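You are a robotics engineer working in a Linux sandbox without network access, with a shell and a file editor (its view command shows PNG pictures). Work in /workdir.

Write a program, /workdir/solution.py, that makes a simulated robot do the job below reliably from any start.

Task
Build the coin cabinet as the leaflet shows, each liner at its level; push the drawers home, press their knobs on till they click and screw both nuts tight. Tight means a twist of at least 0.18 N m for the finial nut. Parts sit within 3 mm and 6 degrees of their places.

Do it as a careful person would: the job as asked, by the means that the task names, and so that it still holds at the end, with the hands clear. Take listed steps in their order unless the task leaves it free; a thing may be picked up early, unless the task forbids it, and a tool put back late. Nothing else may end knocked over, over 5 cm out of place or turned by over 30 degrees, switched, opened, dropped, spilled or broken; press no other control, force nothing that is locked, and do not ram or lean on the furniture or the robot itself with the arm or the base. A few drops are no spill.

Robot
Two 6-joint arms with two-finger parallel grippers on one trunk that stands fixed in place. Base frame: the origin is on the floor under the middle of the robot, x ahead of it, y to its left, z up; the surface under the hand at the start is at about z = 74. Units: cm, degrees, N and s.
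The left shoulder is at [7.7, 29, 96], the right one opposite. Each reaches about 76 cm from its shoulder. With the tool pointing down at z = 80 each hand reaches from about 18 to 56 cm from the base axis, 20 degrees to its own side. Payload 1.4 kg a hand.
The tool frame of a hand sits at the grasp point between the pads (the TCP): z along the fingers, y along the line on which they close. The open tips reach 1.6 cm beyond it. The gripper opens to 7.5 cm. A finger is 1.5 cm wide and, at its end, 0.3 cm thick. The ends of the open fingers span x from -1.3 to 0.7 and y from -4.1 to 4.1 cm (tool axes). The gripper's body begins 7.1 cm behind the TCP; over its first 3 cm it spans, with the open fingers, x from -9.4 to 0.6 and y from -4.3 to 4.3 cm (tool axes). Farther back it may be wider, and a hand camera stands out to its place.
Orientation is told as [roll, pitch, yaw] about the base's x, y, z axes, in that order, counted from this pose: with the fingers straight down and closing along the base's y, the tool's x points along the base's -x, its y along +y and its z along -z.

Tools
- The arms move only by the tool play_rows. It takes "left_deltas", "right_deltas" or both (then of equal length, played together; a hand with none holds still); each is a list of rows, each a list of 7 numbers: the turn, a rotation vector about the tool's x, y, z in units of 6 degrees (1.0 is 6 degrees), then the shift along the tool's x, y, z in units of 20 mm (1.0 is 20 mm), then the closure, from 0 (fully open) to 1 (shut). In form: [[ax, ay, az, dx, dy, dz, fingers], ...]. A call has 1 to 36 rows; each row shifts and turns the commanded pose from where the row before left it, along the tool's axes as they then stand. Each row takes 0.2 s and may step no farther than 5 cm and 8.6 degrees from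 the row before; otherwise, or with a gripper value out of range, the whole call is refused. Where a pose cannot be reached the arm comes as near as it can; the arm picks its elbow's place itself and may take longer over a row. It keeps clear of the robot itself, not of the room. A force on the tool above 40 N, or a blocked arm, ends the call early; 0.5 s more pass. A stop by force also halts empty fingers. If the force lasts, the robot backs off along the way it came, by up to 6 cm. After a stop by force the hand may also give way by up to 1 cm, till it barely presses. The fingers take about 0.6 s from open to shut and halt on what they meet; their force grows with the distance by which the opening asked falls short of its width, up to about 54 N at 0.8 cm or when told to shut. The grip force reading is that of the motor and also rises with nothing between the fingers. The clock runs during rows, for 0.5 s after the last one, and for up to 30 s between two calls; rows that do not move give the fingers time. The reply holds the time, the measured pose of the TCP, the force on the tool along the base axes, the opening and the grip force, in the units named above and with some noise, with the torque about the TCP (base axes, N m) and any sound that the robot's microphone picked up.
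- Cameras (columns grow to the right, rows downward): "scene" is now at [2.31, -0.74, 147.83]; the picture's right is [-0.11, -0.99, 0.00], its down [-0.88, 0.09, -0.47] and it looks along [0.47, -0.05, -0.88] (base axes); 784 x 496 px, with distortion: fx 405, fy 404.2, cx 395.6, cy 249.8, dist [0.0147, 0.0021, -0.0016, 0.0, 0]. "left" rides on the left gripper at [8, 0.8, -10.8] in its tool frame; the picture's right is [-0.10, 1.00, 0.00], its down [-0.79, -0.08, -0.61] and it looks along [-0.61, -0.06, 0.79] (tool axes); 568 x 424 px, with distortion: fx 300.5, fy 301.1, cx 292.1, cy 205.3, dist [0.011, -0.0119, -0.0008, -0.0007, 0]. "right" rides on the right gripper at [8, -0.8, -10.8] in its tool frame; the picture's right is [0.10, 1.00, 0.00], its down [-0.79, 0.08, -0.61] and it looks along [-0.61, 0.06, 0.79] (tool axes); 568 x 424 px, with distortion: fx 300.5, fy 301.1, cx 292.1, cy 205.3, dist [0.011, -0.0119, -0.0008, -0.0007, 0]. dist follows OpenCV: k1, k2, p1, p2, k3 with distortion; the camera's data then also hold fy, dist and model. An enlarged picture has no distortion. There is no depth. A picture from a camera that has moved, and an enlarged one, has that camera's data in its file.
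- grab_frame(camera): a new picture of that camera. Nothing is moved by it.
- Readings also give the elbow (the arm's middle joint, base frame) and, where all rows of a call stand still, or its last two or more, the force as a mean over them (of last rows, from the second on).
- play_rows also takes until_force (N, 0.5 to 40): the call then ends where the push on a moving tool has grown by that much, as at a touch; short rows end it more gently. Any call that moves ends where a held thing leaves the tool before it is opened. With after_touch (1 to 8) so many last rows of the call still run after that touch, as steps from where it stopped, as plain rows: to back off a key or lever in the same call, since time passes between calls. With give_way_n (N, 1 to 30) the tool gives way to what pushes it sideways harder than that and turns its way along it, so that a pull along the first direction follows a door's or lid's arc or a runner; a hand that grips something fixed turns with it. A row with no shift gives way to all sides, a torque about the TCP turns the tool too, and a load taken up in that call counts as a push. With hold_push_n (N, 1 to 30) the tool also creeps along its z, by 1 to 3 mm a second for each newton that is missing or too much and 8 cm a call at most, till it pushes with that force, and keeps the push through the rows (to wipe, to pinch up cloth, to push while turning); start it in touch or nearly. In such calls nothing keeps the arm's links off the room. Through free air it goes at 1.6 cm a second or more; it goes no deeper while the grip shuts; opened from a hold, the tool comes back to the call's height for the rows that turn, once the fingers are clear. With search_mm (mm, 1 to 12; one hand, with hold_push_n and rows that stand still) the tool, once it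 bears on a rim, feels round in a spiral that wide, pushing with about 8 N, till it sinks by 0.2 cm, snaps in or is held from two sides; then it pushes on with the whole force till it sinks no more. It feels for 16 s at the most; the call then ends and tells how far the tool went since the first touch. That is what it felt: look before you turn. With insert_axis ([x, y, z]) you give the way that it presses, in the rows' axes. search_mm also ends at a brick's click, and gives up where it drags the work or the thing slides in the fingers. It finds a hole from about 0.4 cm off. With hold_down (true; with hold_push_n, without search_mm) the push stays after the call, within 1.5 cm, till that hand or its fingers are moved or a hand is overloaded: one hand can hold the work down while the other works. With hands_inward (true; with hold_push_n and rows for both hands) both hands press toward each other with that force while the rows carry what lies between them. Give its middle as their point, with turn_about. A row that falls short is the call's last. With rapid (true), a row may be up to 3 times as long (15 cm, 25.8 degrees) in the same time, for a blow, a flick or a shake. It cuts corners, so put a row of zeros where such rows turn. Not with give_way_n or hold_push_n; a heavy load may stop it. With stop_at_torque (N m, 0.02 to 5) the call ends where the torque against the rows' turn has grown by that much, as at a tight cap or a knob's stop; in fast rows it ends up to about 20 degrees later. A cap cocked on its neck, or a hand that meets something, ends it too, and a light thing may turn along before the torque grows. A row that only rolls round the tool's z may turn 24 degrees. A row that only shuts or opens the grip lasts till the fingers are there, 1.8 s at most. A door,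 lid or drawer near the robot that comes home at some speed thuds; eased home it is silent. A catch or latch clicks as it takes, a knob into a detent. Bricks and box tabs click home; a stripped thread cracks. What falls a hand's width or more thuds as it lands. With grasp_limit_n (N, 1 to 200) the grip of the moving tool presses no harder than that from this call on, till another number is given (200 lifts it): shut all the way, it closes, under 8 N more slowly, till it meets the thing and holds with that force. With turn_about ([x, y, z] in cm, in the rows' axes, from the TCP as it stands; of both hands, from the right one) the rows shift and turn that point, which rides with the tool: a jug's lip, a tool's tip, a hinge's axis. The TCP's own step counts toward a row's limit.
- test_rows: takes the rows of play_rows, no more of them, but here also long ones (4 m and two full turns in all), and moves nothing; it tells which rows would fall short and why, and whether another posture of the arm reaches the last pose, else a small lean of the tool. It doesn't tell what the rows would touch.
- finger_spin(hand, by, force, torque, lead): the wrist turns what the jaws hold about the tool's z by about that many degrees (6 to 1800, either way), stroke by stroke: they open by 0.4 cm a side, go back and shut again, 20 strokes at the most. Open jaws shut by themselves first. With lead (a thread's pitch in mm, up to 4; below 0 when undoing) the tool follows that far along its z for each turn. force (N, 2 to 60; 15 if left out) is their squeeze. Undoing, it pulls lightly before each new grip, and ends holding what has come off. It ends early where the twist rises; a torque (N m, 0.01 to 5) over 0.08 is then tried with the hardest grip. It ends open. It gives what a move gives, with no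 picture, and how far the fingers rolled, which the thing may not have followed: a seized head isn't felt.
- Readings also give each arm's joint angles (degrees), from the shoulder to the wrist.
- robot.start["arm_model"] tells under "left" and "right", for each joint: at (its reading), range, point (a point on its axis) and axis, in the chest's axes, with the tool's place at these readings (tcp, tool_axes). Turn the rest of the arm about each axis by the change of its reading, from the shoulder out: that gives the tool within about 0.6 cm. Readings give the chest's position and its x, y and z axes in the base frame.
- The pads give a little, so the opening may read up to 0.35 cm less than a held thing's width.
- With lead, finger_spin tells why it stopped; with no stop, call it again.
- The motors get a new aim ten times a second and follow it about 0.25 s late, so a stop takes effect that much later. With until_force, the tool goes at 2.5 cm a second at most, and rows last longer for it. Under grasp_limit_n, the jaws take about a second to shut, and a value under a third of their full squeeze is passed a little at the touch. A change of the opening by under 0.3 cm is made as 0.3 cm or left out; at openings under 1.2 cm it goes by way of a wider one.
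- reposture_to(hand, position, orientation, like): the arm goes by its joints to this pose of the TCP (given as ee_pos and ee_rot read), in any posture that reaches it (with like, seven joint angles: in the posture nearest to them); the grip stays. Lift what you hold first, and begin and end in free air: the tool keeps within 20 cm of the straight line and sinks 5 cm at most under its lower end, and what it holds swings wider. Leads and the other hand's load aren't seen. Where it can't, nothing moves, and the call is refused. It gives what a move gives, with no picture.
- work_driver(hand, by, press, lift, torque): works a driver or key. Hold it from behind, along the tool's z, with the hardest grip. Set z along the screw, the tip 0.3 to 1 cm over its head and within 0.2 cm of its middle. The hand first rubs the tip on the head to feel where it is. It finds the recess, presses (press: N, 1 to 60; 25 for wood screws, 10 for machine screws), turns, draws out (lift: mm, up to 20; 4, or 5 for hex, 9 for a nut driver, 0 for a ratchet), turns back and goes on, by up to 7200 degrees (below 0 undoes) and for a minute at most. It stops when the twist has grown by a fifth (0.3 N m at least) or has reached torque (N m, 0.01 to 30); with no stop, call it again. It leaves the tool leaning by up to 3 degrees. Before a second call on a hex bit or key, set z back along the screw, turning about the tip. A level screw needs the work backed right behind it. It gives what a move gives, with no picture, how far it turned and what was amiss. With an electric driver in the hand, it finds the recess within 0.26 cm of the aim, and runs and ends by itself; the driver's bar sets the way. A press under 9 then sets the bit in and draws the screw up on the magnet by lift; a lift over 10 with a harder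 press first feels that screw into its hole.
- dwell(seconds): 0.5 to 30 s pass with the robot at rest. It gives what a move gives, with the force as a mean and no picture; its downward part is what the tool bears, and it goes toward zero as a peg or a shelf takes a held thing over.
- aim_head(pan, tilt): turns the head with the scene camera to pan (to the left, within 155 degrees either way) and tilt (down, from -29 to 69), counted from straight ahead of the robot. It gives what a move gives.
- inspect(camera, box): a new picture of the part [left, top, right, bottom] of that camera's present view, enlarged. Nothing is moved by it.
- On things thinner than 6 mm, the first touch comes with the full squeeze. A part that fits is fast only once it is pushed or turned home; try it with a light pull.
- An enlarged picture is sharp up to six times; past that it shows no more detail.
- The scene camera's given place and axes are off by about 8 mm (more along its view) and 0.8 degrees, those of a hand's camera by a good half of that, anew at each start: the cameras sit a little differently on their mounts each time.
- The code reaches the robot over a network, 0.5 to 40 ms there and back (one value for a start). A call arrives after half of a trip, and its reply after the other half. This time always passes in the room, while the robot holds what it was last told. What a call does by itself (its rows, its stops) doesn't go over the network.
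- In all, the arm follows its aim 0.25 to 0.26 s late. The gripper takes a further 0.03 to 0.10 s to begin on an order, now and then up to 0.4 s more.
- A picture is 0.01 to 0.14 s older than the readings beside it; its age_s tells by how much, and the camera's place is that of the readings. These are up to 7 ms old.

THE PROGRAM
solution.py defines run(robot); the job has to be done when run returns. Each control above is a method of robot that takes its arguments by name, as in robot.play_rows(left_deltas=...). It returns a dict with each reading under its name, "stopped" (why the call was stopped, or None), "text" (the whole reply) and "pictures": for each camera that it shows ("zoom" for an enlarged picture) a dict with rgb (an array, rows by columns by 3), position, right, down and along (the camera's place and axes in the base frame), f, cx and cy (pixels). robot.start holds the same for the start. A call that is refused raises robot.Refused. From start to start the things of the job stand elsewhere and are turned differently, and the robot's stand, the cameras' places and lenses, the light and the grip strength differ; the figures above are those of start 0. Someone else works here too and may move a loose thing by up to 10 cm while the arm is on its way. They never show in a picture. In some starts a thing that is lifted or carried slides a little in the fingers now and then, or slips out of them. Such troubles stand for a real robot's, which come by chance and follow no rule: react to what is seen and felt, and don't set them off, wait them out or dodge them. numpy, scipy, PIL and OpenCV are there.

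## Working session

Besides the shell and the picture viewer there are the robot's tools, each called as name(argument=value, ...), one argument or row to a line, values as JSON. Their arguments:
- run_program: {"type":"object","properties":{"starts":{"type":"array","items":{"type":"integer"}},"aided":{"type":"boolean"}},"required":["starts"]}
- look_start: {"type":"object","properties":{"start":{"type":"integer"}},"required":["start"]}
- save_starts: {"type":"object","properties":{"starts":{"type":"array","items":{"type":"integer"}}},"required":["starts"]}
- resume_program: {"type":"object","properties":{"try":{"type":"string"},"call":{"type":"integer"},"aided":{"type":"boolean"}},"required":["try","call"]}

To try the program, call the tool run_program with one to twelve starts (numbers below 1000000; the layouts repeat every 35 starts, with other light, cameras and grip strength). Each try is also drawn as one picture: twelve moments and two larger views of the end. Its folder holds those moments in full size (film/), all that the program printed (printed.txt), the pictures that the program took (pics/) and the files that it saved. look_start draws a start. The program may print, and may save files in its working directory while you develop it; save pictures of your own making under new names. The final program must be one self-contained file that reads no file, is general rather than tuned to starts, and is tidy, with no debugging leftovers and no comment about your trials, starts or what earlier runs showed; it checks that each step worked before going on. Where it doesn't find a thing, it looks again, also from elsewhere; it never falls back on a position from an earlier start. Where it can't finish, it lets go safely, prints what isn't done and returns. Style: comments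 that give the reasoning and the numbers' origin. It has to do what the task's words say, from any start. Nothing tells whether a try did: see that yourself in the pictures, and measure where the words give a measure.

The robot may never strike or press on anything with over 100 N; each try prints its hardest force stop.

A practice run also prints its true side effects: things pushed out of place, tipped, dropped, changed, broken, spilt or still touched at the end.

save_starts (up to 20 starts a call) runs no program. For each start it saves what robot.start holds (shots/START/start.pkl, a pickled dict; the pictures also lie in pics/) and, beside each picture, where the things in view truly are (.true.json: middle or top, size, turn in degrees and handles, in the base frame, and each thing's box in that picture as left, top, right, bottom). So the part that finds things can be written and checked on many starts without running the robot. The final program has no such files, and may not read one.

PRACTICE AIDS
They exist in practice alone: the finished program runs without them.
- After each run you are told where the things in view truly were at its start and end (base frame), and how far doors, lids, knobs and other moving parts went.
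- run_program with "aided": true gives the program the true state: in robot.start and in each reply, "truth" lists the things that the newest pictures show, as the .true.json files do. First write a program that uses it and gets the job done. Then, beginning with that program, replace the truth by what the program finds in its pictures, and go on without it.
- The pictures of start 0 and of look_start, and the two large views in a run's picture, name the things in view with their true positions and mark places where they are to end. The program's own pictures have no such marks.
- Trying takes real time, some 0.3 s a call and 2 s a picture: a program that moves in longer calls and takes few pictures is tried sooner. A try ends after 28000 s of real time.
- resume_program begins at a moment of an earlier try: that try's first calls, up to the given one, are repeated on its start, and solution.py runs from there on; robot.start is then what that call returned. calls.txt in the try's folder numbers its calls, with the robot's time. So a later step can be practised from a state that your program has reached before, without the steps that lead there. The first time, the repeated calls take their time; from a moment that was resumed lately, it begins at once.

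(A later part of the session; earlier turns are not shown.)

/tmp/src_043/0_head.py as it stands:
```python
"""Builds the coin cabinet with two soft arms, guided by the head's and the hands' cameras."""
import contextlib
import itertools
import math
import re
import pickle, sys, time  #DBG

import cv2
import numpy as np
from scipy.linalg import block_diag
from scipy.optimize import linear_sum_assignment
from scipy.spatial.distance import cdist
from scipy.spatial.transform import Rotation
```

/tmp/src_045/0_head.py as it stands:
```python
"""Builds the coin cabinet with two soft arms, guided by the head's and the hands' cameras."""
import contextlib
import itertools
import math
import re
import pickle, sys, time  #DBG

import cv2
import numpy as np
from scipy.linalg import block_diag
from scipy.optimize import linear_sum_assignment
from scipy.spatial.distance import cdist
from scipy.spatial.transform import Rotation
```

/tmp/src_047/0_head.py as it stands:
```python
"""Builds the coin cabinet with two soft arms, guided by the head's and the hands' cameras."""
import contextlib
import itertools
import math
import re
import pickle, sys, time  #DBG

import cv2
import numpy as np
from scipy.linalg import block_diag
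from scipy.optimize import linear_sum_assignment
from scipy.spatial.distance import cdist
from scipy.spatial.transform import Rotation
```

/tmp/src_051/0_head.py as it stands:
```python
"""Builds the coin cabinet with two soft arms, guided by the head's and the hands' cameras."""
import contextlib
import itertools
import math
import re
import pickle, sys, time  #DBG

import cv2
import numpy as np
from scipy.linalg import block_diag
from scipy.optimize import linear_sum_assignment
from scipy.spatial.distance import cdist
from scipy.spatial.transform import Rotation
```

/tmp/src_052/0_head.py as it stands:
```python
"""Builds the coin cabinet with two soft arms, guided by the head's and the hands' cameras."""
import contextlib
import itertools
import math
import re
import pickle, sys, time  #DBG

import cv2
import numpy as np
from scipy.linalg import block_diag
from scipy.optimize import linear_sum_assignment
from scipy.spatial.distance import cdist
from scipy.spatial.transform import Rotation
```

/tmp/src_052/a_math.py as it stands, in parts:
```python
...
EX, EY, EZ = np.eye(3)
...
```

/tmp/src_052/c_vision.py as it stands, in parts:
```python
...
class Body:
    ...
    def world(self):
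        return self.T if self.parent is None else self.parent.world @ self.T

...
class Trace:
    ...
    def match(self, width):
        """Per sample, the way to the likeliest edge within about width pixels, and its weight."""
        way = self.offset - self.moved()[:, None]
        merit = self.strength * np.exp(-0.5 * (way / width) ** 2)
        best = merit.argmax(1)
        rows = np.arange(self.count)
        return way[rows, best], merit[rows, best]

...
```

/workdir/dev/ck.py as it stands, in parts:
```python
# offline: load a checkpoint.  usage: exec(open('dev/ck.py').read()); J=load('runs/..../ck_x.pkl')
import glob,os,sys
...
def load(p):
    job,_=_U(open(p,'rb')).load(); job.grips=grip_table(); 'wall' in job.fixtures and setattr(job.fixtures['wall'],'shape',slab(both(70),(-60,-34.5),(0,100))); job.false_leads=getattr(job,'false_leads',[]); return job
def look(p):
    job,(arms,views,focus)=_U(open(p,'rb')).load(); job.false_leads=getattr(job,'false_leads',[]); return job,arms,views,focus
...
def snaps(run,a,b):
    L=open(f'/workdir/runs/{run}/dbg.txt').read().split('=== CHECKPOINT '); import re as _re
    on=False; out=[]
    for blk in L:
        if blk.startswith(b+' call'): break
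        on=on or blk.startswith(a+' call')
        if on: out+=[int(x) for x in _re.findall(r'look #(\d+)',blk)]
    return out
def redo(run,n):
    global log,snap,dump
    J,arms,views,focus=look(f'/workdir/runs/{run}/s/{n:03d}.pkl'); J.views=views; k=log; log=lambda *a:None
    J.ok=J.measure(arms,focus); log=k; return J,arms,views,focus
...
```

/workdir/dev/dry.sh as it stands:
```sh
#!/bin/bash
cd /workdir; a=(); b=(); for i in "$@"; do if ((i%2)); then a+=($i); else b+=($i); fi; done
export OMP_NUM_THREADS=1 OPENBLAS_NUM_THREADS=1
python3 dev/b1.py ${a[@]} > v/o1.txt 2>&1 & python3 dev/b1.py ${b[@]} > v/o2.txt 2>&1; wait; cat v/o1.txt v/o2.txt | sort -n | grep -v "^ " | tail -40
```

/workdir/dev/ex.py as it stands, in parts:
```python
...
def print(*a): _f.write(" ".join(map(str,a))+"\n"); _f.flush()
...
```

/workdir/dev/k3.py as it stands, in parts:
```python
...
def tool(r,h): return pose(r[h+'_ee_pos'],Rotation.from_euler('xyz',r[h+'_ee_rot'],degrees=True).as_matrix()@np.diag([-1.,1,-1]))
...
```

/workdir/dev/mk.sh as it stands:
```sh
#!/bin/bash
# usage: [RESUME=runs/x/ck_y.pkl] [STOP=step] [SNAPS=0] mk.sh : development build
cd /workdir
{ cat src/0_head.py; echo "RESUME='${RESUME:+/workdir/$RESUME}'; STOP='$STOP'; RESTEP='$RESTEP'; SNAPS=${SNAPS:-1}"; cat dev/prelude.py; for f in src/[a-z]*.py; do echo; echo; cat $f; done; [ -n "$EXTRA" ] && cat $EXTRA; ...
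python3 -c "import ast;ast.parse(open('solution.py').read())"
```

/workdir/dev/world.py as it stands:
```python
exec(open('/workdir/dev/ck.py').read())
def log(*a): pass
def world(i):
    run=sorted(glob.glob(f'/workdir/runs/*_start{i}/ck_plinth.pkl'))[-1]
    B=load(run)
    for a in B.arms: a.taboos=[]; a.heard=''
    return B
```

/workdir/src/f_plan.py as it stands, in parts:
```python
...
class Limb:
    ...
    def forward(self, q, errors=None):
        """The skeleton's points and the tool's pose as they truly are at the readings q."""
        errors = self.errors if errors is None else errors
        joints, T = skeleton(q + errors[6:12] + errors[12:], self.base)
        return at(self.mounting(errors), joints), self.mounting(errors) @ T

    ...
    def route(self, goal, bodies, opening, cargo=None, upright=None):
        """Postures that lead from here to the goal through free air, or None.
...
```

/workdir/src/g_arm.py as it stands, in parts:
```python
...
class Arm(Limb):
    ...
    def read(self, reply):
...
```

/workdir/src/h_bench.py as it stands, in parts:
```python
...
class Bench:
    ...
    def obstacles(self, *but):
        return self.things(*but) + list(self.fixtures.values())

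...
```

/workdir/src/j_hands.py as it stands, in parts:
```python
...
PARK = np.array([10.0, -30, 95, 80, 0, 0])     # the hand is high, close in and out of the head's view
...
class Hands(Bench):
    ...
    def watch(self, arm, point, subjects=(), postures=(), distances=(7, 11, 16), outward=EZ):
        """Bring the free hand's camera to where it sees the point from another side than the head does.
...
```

```bash
cd /workdir; cat dev/b1.py | head -80; time dev/dry.sh 0 3 21 30 34 12 7 16
```

```text
# dry planning of the whole job
exec(open('/workdir/dev/world.py').read())
G=grip_table()
def dry(B):
    B.grips=G; out=[]; B.clicked=lambda:False
    B.drawers.sort(key=lambda d:(round(at(inv(B.between),d.T[:3,3])[0]/8),d.T[1,3]))
    def routes(p,m):
        a=m.arm; keep=p.T; r=''
        def tr(T):
            q=a.backward(T)[0]; cargo=up=None
            if a.held: cargo=skin(p,a.tool.T); up=p.T[:3,2] if p.kind=='drawer' else None
            w=a.route(q,B.obstacles(a.tool),m.grip.width+.8,cargo,up); put(T); return '!' if w is None else "'"*max(0,len(w)-4)
        def put(T): a.q=a.backward(T)[0]; a.tool.T=a.forward(a.q)[1]
        S=m.start.T@m.grip.T; E=m.end.T@m.grip.T
        r+=tr(drawn_back(S,m.grip.back)).replace('!','?'); put(shifted(S,m.start.out+.3*EZ)); p.parent=a.tool; p.T=inv(m.grip.T); a.held=p
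        r+=tr(shifted(E,m.end.out*(1+.3/np.linalg.norm(m.end.out)))); a.held=p.parent=None; p.T=m.end.T; put(drawn_back(E,m.grip.back+.3))
        r+=tr(a.forward(PARK*(a.side,1,1,1,1,1))[1]).replace('!','%'); p.T=keep
        return r
    def draw(tray,panel):
        d=panel.T[0,3]-PANEL_X
        if d<1.5: return
        try: best_grip(B.arms,[Stop(panel.T,-EX*(d+1))],hooks(panel.kind),B.obstacles(panel))
        except Trouble: out.append('NO HOOK')
        with B.loaded(tray): tray.T=shifted(tray.T,-EX*d)
    def back(tray):
        d=apart(tray.T,B.homes[tray])[0]
        with B.loaded(tray): tray.T=B.homes[tray]
        point = (14.38, 0, 2.3) if tray.kind == 'left tray' else (14.3, -5.6, 1.4)
        try: d>1.5 and best_grip(B.arms,[Stop(tray.T@pose(point)@pose((-.4,0,0)),-EX*(d+1))],pokes(),B.obstacles())
        except Trouble: out.append('NO POKE')
    def place(p,T,host): p.parent=None; p.T=T; p.attach(host)
    def go(p,seat,host,*a):
        r=p.name[:1].upper()+':'
        for _ in range(3):
            ends=seat.stops(p.kind); m=B.plan(p,ends,lambda:B.spots(p)) if p.found else None
            if m is None: r+='NONE'; break
            r+=f'{m.arm.name[0]}{-m.score:.1f}'+routes(p,m)
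            if m.end in ends: break
            p.T=m.end.T; r+='>'
        out.append(r); p.found=True; place(p,shifted(seat.where(),-seat.sink*EZ),host)
    def aside(p,spots):
        m=B.plan(p,spots,list); out.append('aside '+(f'{m.arm.name[0]}{-m.score:.1f}' if m else 'NONE'))
        if m: p.T=m.end.T
    def push(body,point,seat,*a):
        try: best_grip(B.arms,[Stop(seat.pose(.4,pose(point)),seat.outward()*5)],pokes(),B.obstacles())
        except Trouble: out.append('NO PUSH')
    B.fit_part=go; B.draw_near=draw; B.put_back=back; B.set_aside=aside
    B.push_home=lambda d,z,click=False: push(d,(-KNOB_LENGTH*click,0,KNOB_HOLE),Seat(B.between_sides(DRAWER_FRONT,z),out=-EX))
    def carry(goal,h):
        for arm in B.arms:
            grips=[Grip(pose(R=rot(EZ,-arm.side*hd)@rot(EY,90+dip)),.5,0,3.3) for hd in range(10,81,10) for dip in (15,30,45)]
            try: best_grip([arm],[Stop(pose(at(T,(0,arm.side*ROD_Y,h))),3.5*EZ) for T in (B.plinth.T,goal)],grips,B.obstacles(B.plinth))
            except Trouble: out.append('NO CARRY')
        B.plinth.T=goal
    B.carry_plinth=carry; B.park=lambda a:None
    B.screw_tight=lambda n: out.append('span%d'%B.longest_stroke(n)[0]); B.check_drawers=lambda:None
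    B.clear(Body('site', slab(both(7.3), both(9.2), (0, 15)), B.site())); B.plinth.T=B.site()
    for n,s,_ in B.steps()[2:]:
        try: s()
        except Trouble as e: out.append('TROUBLE '+str(e))
    if not any(n=='top' for n,s,_ in B.steps()):
        go(B.top,Seat(B.in_cabinet(pose((0,0,TOP_FOOT))),{},(2.5,)),B.plinth)
        draw(B.trays['right tray'],B.board)
        for n,y in zip(B.nuts,both(ROD_Y)): go(n,Seat(B.in_cabinet(pose((0,y,TOP_FOOT+1.17))),{},(1.4,)),B.plinth)
        go(B.board,Seat(B.in_cabinet(pose((4.78,0,TOP_FOOT+0.3))),{},(0.9,)),B.plinth); back(B.trays['right tray'])
    return ' '.join(out)
import sys
for i in map(int,sys.argv[1:]):
    t=time.time(); B=world(i); print(i,B.between[:2,3].round(),dry(B),'%.0fs'%(time.time()-t),flush=True)
AttributeError: 'Arm' object has no attribute 'link'
AttributeError: 'Arm' object has no attribute 'shyness'. Did you mean: 'softness'?
Traceback (most recent call last):
Traceback (most recent call last):
real	0m20.710s
user	0m22.027s
sys	0m0.943s
```

```bash
cd /workdir; sed -i 's/    B.grips=G; out=\[\]; B.clicked=lambda:False/    B.grips=G; out=[]; B.clicked=lambda:False; B.find_in_seat=lambda *a:True; Limb.shyness=0; Limb.taboos=[]/' dev/b1.py; cat > dev/t35.py <<'E'
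exec(open('dev/ck.py').read())
import sys
real=log
res=[]
for run in sys.argv[1:]:
    L=open(f'runs/{run}/dbg.txt').read().split('\n')
    for i,l in enumerate(L):
        if not l.startswith('PUT'): continue
        blk=L[i+1:i+8]; w=[b for b in blk if b.startswith(' watch')]
        n=next((int(re.match(r' look #(\d+)',b)[1]) for b in blk if b.startswith(' look')),None)
        if not w or n is None: continue
        J,arms,views,focus=look(f'runs/{run}/s/{n:03d}.pkl')
        if len(arms)<2: continue
        a,b=arms
        room=b.room(b.q[None],[],7.5)[0]
        res.append(room)
        if room<1.25:
            part=a.held; point=np.array([float(x) for x in re.findall(r'-?[\d.]+',l.split('[')[1])[:3]])
            eye=b.camera.world[:3,3]; off=np.array([float(x) for x in re.findall(r'-?[\d.]+',w[-1].split('[')[1])[:3]]); point=eye-off
            got=[]; log=lambda *x: got.append(x) if x[0]==' watch' else None
            J.travel=lambda *x,**k: True; b.open_to=lambda *x:None
            ok=J.watch(b,point,[part,*[f for f in focus if f is not part]],[a.q],outward=-J.plinth.T[:3,0] if part.kind in('knob','drawer') else EZ)
            print(run,l[:30],'room %.1f'%room,w[-1][:90].replace('np.float64',''),'=>',ok,str(got[-1][3:]).replace('np.float64','') if got else '')
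print(len(res),np.mean(np.array(res)<1.25))
E
export OMP_NUM_THREADS=1 OPENBLAS_NUM_THREADS=1; (python3 dev/t35.py 052_start55 052_start57 052_start56 > v/o3.txt 2>&1 & python3 dev/t35.py 052_start60 052_start66 052_start65 > v/o4.txt 2>&1; wait); cat v/o3.txt v/o4.txt | cut -c1-260; dev/dry.sh 0 3 21 30
```

```text
44 0.0
39 0.0
0 [43. -1.] aside r0.8 L:l0.5 R:r0.4 B:l1.1 G:r0.2 D:l0.9 R:r3.3>l0.1 D:l0.7 B:r3.3>l0.1 D:l0.3 O:r3.3>l0.1 D:l0.4 K:r0.5 K:r0.9 K:r5.8>l0.6 K:r5.9>l0.6 T:r0.1 N:r1.0 span234 N:r0.6 span150 B:r1.5 36s
The knob 1 is pressed on as far as it goes, but no click was heard.
The knob 1 is pressed on as far as it goes, but no click was heard.
The knob 1 is pressed on as far as it goes, but no click was heard.
The knob 1 is pressed on as far as it goes, but no click was heard.
The knob 2 is pressed on as far as it goes, but no click was heard.
The knob 2 is pressed on as far as it goes, but no click was heard.
The knob 2 is pressed on as far as it goes, but no click was heard.
The knob 2 is pressed on as far as it goes, but no click was heard.
The knob 3 is pressed on as far as it goes, but no click was heard.
The knob 3 is pressed on as far as it goes, but no click was heard.
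The knob 3 is pressed on as far as it goes, but no click was heard.
The knob 3 is pressed on as far as it goes, but no click was heard.
The knob 4 is pressed on as far as it goes, but no click was heard.
The knob 4 is pressed on as far as it goes, but no click was heard.
The knob 4 is pressed on as far as it goes, but no click was heard.
The knob 4 is pressed on as far as it goes, but no click was heard.
3 [43. -2.] L:l0.6 R:r0.5 B:l1.2 G:r0.2 D:l0.9 R:l1.8 D:l1.1 B:r3.4>l0.1 D:l0.3 O:r3.4>l0.1 D:l0.4 K:r0.5 K:r5.7>r1.0 K:r6.3>l1.0 K:r7.7>l0.9 T:r0.1 N:r0.4 span216 N:r0.5 span144 B:r1.4 47s
21 [49. -7.] L:l0.3 R:r0.2 B:l0.3 G:r0.6' D:l0.9 R:r3.8>l0.1 D:l0.4 B:r3.8>l0.2 D:l0.3 O:r3.8>l0.1 D:l0.3 K:r0.5 K:r0.9 K:r1.0 K:r6.8>l1.0 T:r0.2 N:r0.5 span228 N:r0.5 span138 B:r0.8 26s
30 [43. 15.] L:l3.7>l0.2 R:l0.2 B:l0.3 G:r3.5>l0.1 D:l1.9 R:l0.2 D:l0.8 B:r3.5>l0.1 D:l0.4' O:l0.3 D:l0.3 K:r7.0>l1.9 K:r6.1>l1.0 K:r6.2>r1.1 K:r6.6>r1.1 T:l0.4 N:r0.5 span204 N:l0.7 span228 B:r1.8 44s
```

```bash
cd /workdir; grep -n "right fell\|travel right" runs/052_start56/dbg.txt | sed -n '/^67/,/^70/p' | head; cat > dev/t36.py <<'E'
exec(open('dev/ck.py').read())
J=load('runs/052_start56/ck_end.pkl')
a,b=J.left,J.right
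print(a.q.round(),b.q.round(),b.room(b.q[None],[],7.5), a.room(a.q[None],[],2))
J=load('runs/052_start56/ck_liner_3.pkl'); a,b=J.left,J.right
a.q=np.array([-23, 56, 63, 59, -3, 67.]); a.tool.T=a.forward(a.q)[1]; b.q=PARK*(-1,1,1,1,1,1)
def tr(arm,q,must=True):
    w=arm.route(q,J.obstacles(),7.5); print(q.round(), None if w is None else w.round()); return w is not None
J.travel=tr; b.open_to=lambda *x:None
print(J.watch(b,np.array([50.59,14.65,76.6]),[J.drawers[2]],[a.q]))
E
python3 dev/t36.py
```

```text
673:travel right 1 legs to [ 25.39 -33.82 112.29] [-10. -30.  95.  80.   0.   0.] lag [-2.11 -1.16  1.67 -0.51  2.28 -0.25]
724:travel right 1 legs to [ 24.86 -33.84 112.22] [-10. -30.  95.  80.   0.   0.] lag [-1.    0.02  0.99 -0.73  1.54 -0.9 ]
[-27.  40.  85.  56.  -7. -64.] [ 44.  19.  84.  43. -36.  10.] [-1.14] [-0.71]
 watch right from [-19.74 -13.09   5.42] sine 0.70 [np.float64(0.44)]
[ 63.  46.  99. -16. -38. -10.] [[-10. -30.  95.  80.   0.   0.]
 [ 65.  18. 122.  -9. -40. -27.]
 [ 64.  41. 107. -16. -40.  -9.]
 [ 63.  46.  99. -16. -38. -10.]]
True
```

```bash
cd /workdir; W=170 A=1 dev/l 052_start63 480 493; echo; W=170 A=1 dev/l 052_start63 1566 1582; echo; W=170 dev/l 052_start54 1165 1250 | grep -v "^   step\|wiggle"; echo; W=170 dev/l 052_start59 985 1030
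```

```text
480  placed drawer 1 True off 0.17 [ 0.18 -0.06 -0.43 -0.09 0.29 -0.59]
481 === CHECKPOINT push 1 call 506 real 830 t 617.4
482 push home 4.321572875776923
483 GRIP right -1.3644673040615092 [-1.34 -0.08 0.92] z [ 0.71 0. -0.71] x [ 0. -1. 0.]
484 travel left 2 legs to [ 24.93 34.41 112.85] [ 10. -30. 95. 80. 0. 0.] lag [-1.63 -0.06 -0.13 0.76 1.56 -1.9 ]
485 travel right 2 legs to [31.99 1.39 77.65] [ 69. 44. 104. 20. -43. -14.] lag [-0.01 -0.18 0.31 -0.12 -0.39 0.07]
486  look #47 c511 False [0.79, 0.65, 0.8] right [-0.09 -0. -0.17 0.25 0.35 -0.19] 
487       plinth [ 0.02 -0.03 0. 0.02 -0.01 -0.2 ] 0.77/10 0.60/84 
488       left side [-0.06 0.1 -0.02 -0.17 -0.06 1.65] 0.84/464 0.98/450 
489       right side [ 0.03 -0.03 -0.02 -0.06 -0.19 0.37] 0.97/31 0.47/221 
490       drawer 1 [ 0.02 -0.02 0.01 0.18 -0.17 0.6 ] 0.95/370 0.75/172 | 87 96 91 100 41 63
491 TROUBLE push 1 the drawer 1 is not seen 
492 travel right 2 legs to [ 25.29 -32.72 111.82] [-10. -30. 95. 80. 0. 0.] lag [-0.71 0.04 -0.52 0.58 0.89 -0.42]
493    spot red liner [ 29.79 -16.52 74.85] 44 0.94 639 False

1566 travel right 1 legs to [ 51.35 -37.81 81.09] [ -16. 52. 69. 67. 29. -107.] lag [ 0.08 -0.29 0.46 0.11 0.56 -0.13]
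1567  look #151 c1702 True [0.93] right [ 0.21 -0.15 -0.03 -0.69 -0.35 0.02] 
1568       board [ 0.05 0.12 -0.01 -0.57 -0.05 -0.31] 0.95/110 0.96/159 | 88 48 80 100 79 88
1569  at grip, miss [ 0.05 0.02 -0.04 0.03 0.17 -0.05] opening 2.40
1570  closed 0.5
1571 PUT board right [48.81 -1.53 87.73] 0
1572 travel right 2 legs to [48.99 0.22 94.02] [ 32. 45. 52. 61. 23. -44.] lag [ 0.17 0.92 -1.33 0.18 0.68 0.27]
1573  watch left from [ 2.02 28.77 6.04] sine 0.99 [(0.58), (0.06), (0.66)]
1574 travel left 1 legs to [47.42 14.04 94.19] [ -8. 14. 114. 18. -54. 96.] lag [ 0.2 0.78 -0.62 0.26 -0.77 0.94]
1575  look #152 c1716 True [0.88, 0.67, 0.94] right [ 0.02 -0.14 -0.03 -0.24 -0.05 0.05] left [ 0.02 0.16 -0.06 0.28 0.29 0.4 ] 
1576       plinth [ 0. -0.06 0. 0. -0. 1.82] 0.00/0 0.64/92 1.00/9 
1577       top [ 0.11 0.03 0.01 -0.16 0.04 -0.65] 0.92/285 0.94/169 0.97/323 
1578       board [ -0.34 0. 0.9 0.3 -10.67 -0.41] 0.98/93 1.00/34 0.98/227 | 97 88 84
1579   line up: miss 1.04 [-0.19 0.01 -0.22 9.82 -2.29 -0.94]
1580 TROUBLE board the right arm cannot reach there 
1581 travel left 1 legs to [ 24.48 33.96 112.68] [ 10. -30. 95. 80. 0. 0.] lag [ 0.07 0.4 -0.24 -0.16 0.22 -0.02]
1582 travel right 1 legs to [ 36.02 -27.98 104.87] [ -2. -8. 97. 67. 19. -39.] lag [ 0.19 0.38 -0.75 0.6 -0.21 0.66]

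1166   pin: depth 0.89 astray 0.57 drawer out 0.02
1167  look #114 c1195 True [0.91] right [ 0.12 -0.12 -0.05 -0.17 -0.02 -0.2 ] left [-0.09 0. 0.02 0.02 0.17 -0.03] 
1171   drawn out True 1.1785988599913821
1172  look #115 c1200 True [0.89, 0.9] right [ 0.01 -0.01 0.01 -0.02 -0.01 -0.02] left [-0. -0. 0. -0.01 0. 0.02] 
1176   line up: miss 0.99 [ 0.05 -0.65 -0.68 -1.21 2.7 -0.11]
1177  look #116 c1209 True [0.89, 0.89, 0.88] right [ 0.03 0. 0.03 0.03 -0.08 -0.14] left [ 0.02 0. 0. -0.01 -0.05 0.02] 
1181   line up: miss 0.17 [ 0.11 0.07 0.11 0.11 -0.13 -0.31]
1212  look #117 c1250 True [0.91] right [ 0.1 -0.14 -0.06 -0.32 -0.04 0.18] left [-0.04 0.01 -0. 0.1 0.06 -0.04] 
1216   drawn out True 1.0292632955399696
1217  look #118 c1255 True [0.9] right [ 0.02 0.02 0.03 0.11 -0.06 -0.04] left [ 0.02 0.02 0. -0. -0.03 0.04] 
1221   line up: miss 1.18 [ 0.09 -1. -0.54 -1.92 2.38 0.6 ]
1222  look #119 c1261 True [0.89] right [ 0.03 -0.02 -0.07 -0.08 0.01 0.06] left [-0.02 -0. 0. 0.01 0.03 -0.03] 
1226   line up: miss 0.10 [ 0.03 -0.05 -0.07 -0.33 -0.76 -0.69]
1244  look #120 c1286 True [0.91] right [ 0.07 -0.07 -0.03 -0.13 -0.05 0.09] left [-0.01 0.01 0.01 0.03 -0.03 -0.04] 
1248   drawn out True 1.1011559756566882
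1249 TROUBLE knob 3 the knob 1 does not go in 
1250 PUT knob 1 right [26.08 14.96 74.9 ] 0

985  look #101 c1025 True [0.81, 0.79, 0.75] right [ 0.1 -0.17 -0.08 -0.31 -0.05 -0.21] left [-0.04 -0.02 -0. -0.04 -0.02 -0.05] 
989   line up: miss 0.30 [ 0.15 -0.24 -0.06 -0.09 1.45 0.36]
999  look #102 c1041 True [0.74, 0.71, 0.75] right [-0.26 0.15 0.09 0.12 0.23 0.33] left [ 0.04 0. 0.01 0.01 -0.07 -0. ] 
1003   pin: depth 0.32 astray 0.71 drawer out -0.11
1004   press 2 [ 0.02 -0.02 -0.06] [-3.8 2.1 2. ] 
1005   press 4 [-0.14 -0.04 -0.16] [-8.7 -1.4 0.5] 
1006   press 6 [-0.11 -0.04 -0.21] [-2.5 6. 1.7] 
1007   press 8 [ 0.02 -0.08 -0.35] [-11.2 -2.3 -0.7] 
1008   press 10 [-0.01 -0.01 -0.58] [-4.3 6.8 1.7] 
1009   press 12 [ 0.06 -0.7 -1.53] [-3.1 6.8 0. ] 
1010  look #103 c1055 False [0.65, 0.57, 0.59] right [ 0.31 -0.12 -0.03 -0.12 -0.41 -0.25] left [-0.08 -0.02 -0.03 -0.02 0.1 -0.01] 
1014  look #104 c1055 True [0.63, 0.59, 0.59] right [ 0.32 -0.13 -0.02 -0.14 -0.46 -0.26] left [-0.09 -0.01 -0.03 -0.03 0.13 0. ] 
1018   drawn out True 1.8574112425833107
1019  look #105 c1060 False [0.62, 0.73, 0.69] right [-0.04 -0.02 -0.04 -0.06 0.09 -0.01] left [ 0.04 0.03 0. 0.04 -0.01 0.07] 
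1023  look #106 c1060 True [0.54, 0.73, 0.54] right [-0.04 -0.02 -0.04 -0.06 0.07 0.02] left [0.04 0.03 0.01 0.02 0.03 0.07] 
1027   line up: miss 1.79 [ -0.18 -0.44 1. -9.62 -35.66 -11.04]
1028 TROUBLE knob 3 the right arm cannot reach there 
```

```bash
cd /workdir; dev/mk.sh; rm -rf /tmp/src_054; cp -r src /tmp/src_054; df -h /workdir /tmp | tail -2; du -sh runs
```

```text
/dev/vda        252G   27G   56G  33% /
/dev/vda        252G   27G   56G  33% /
25G	runs
```

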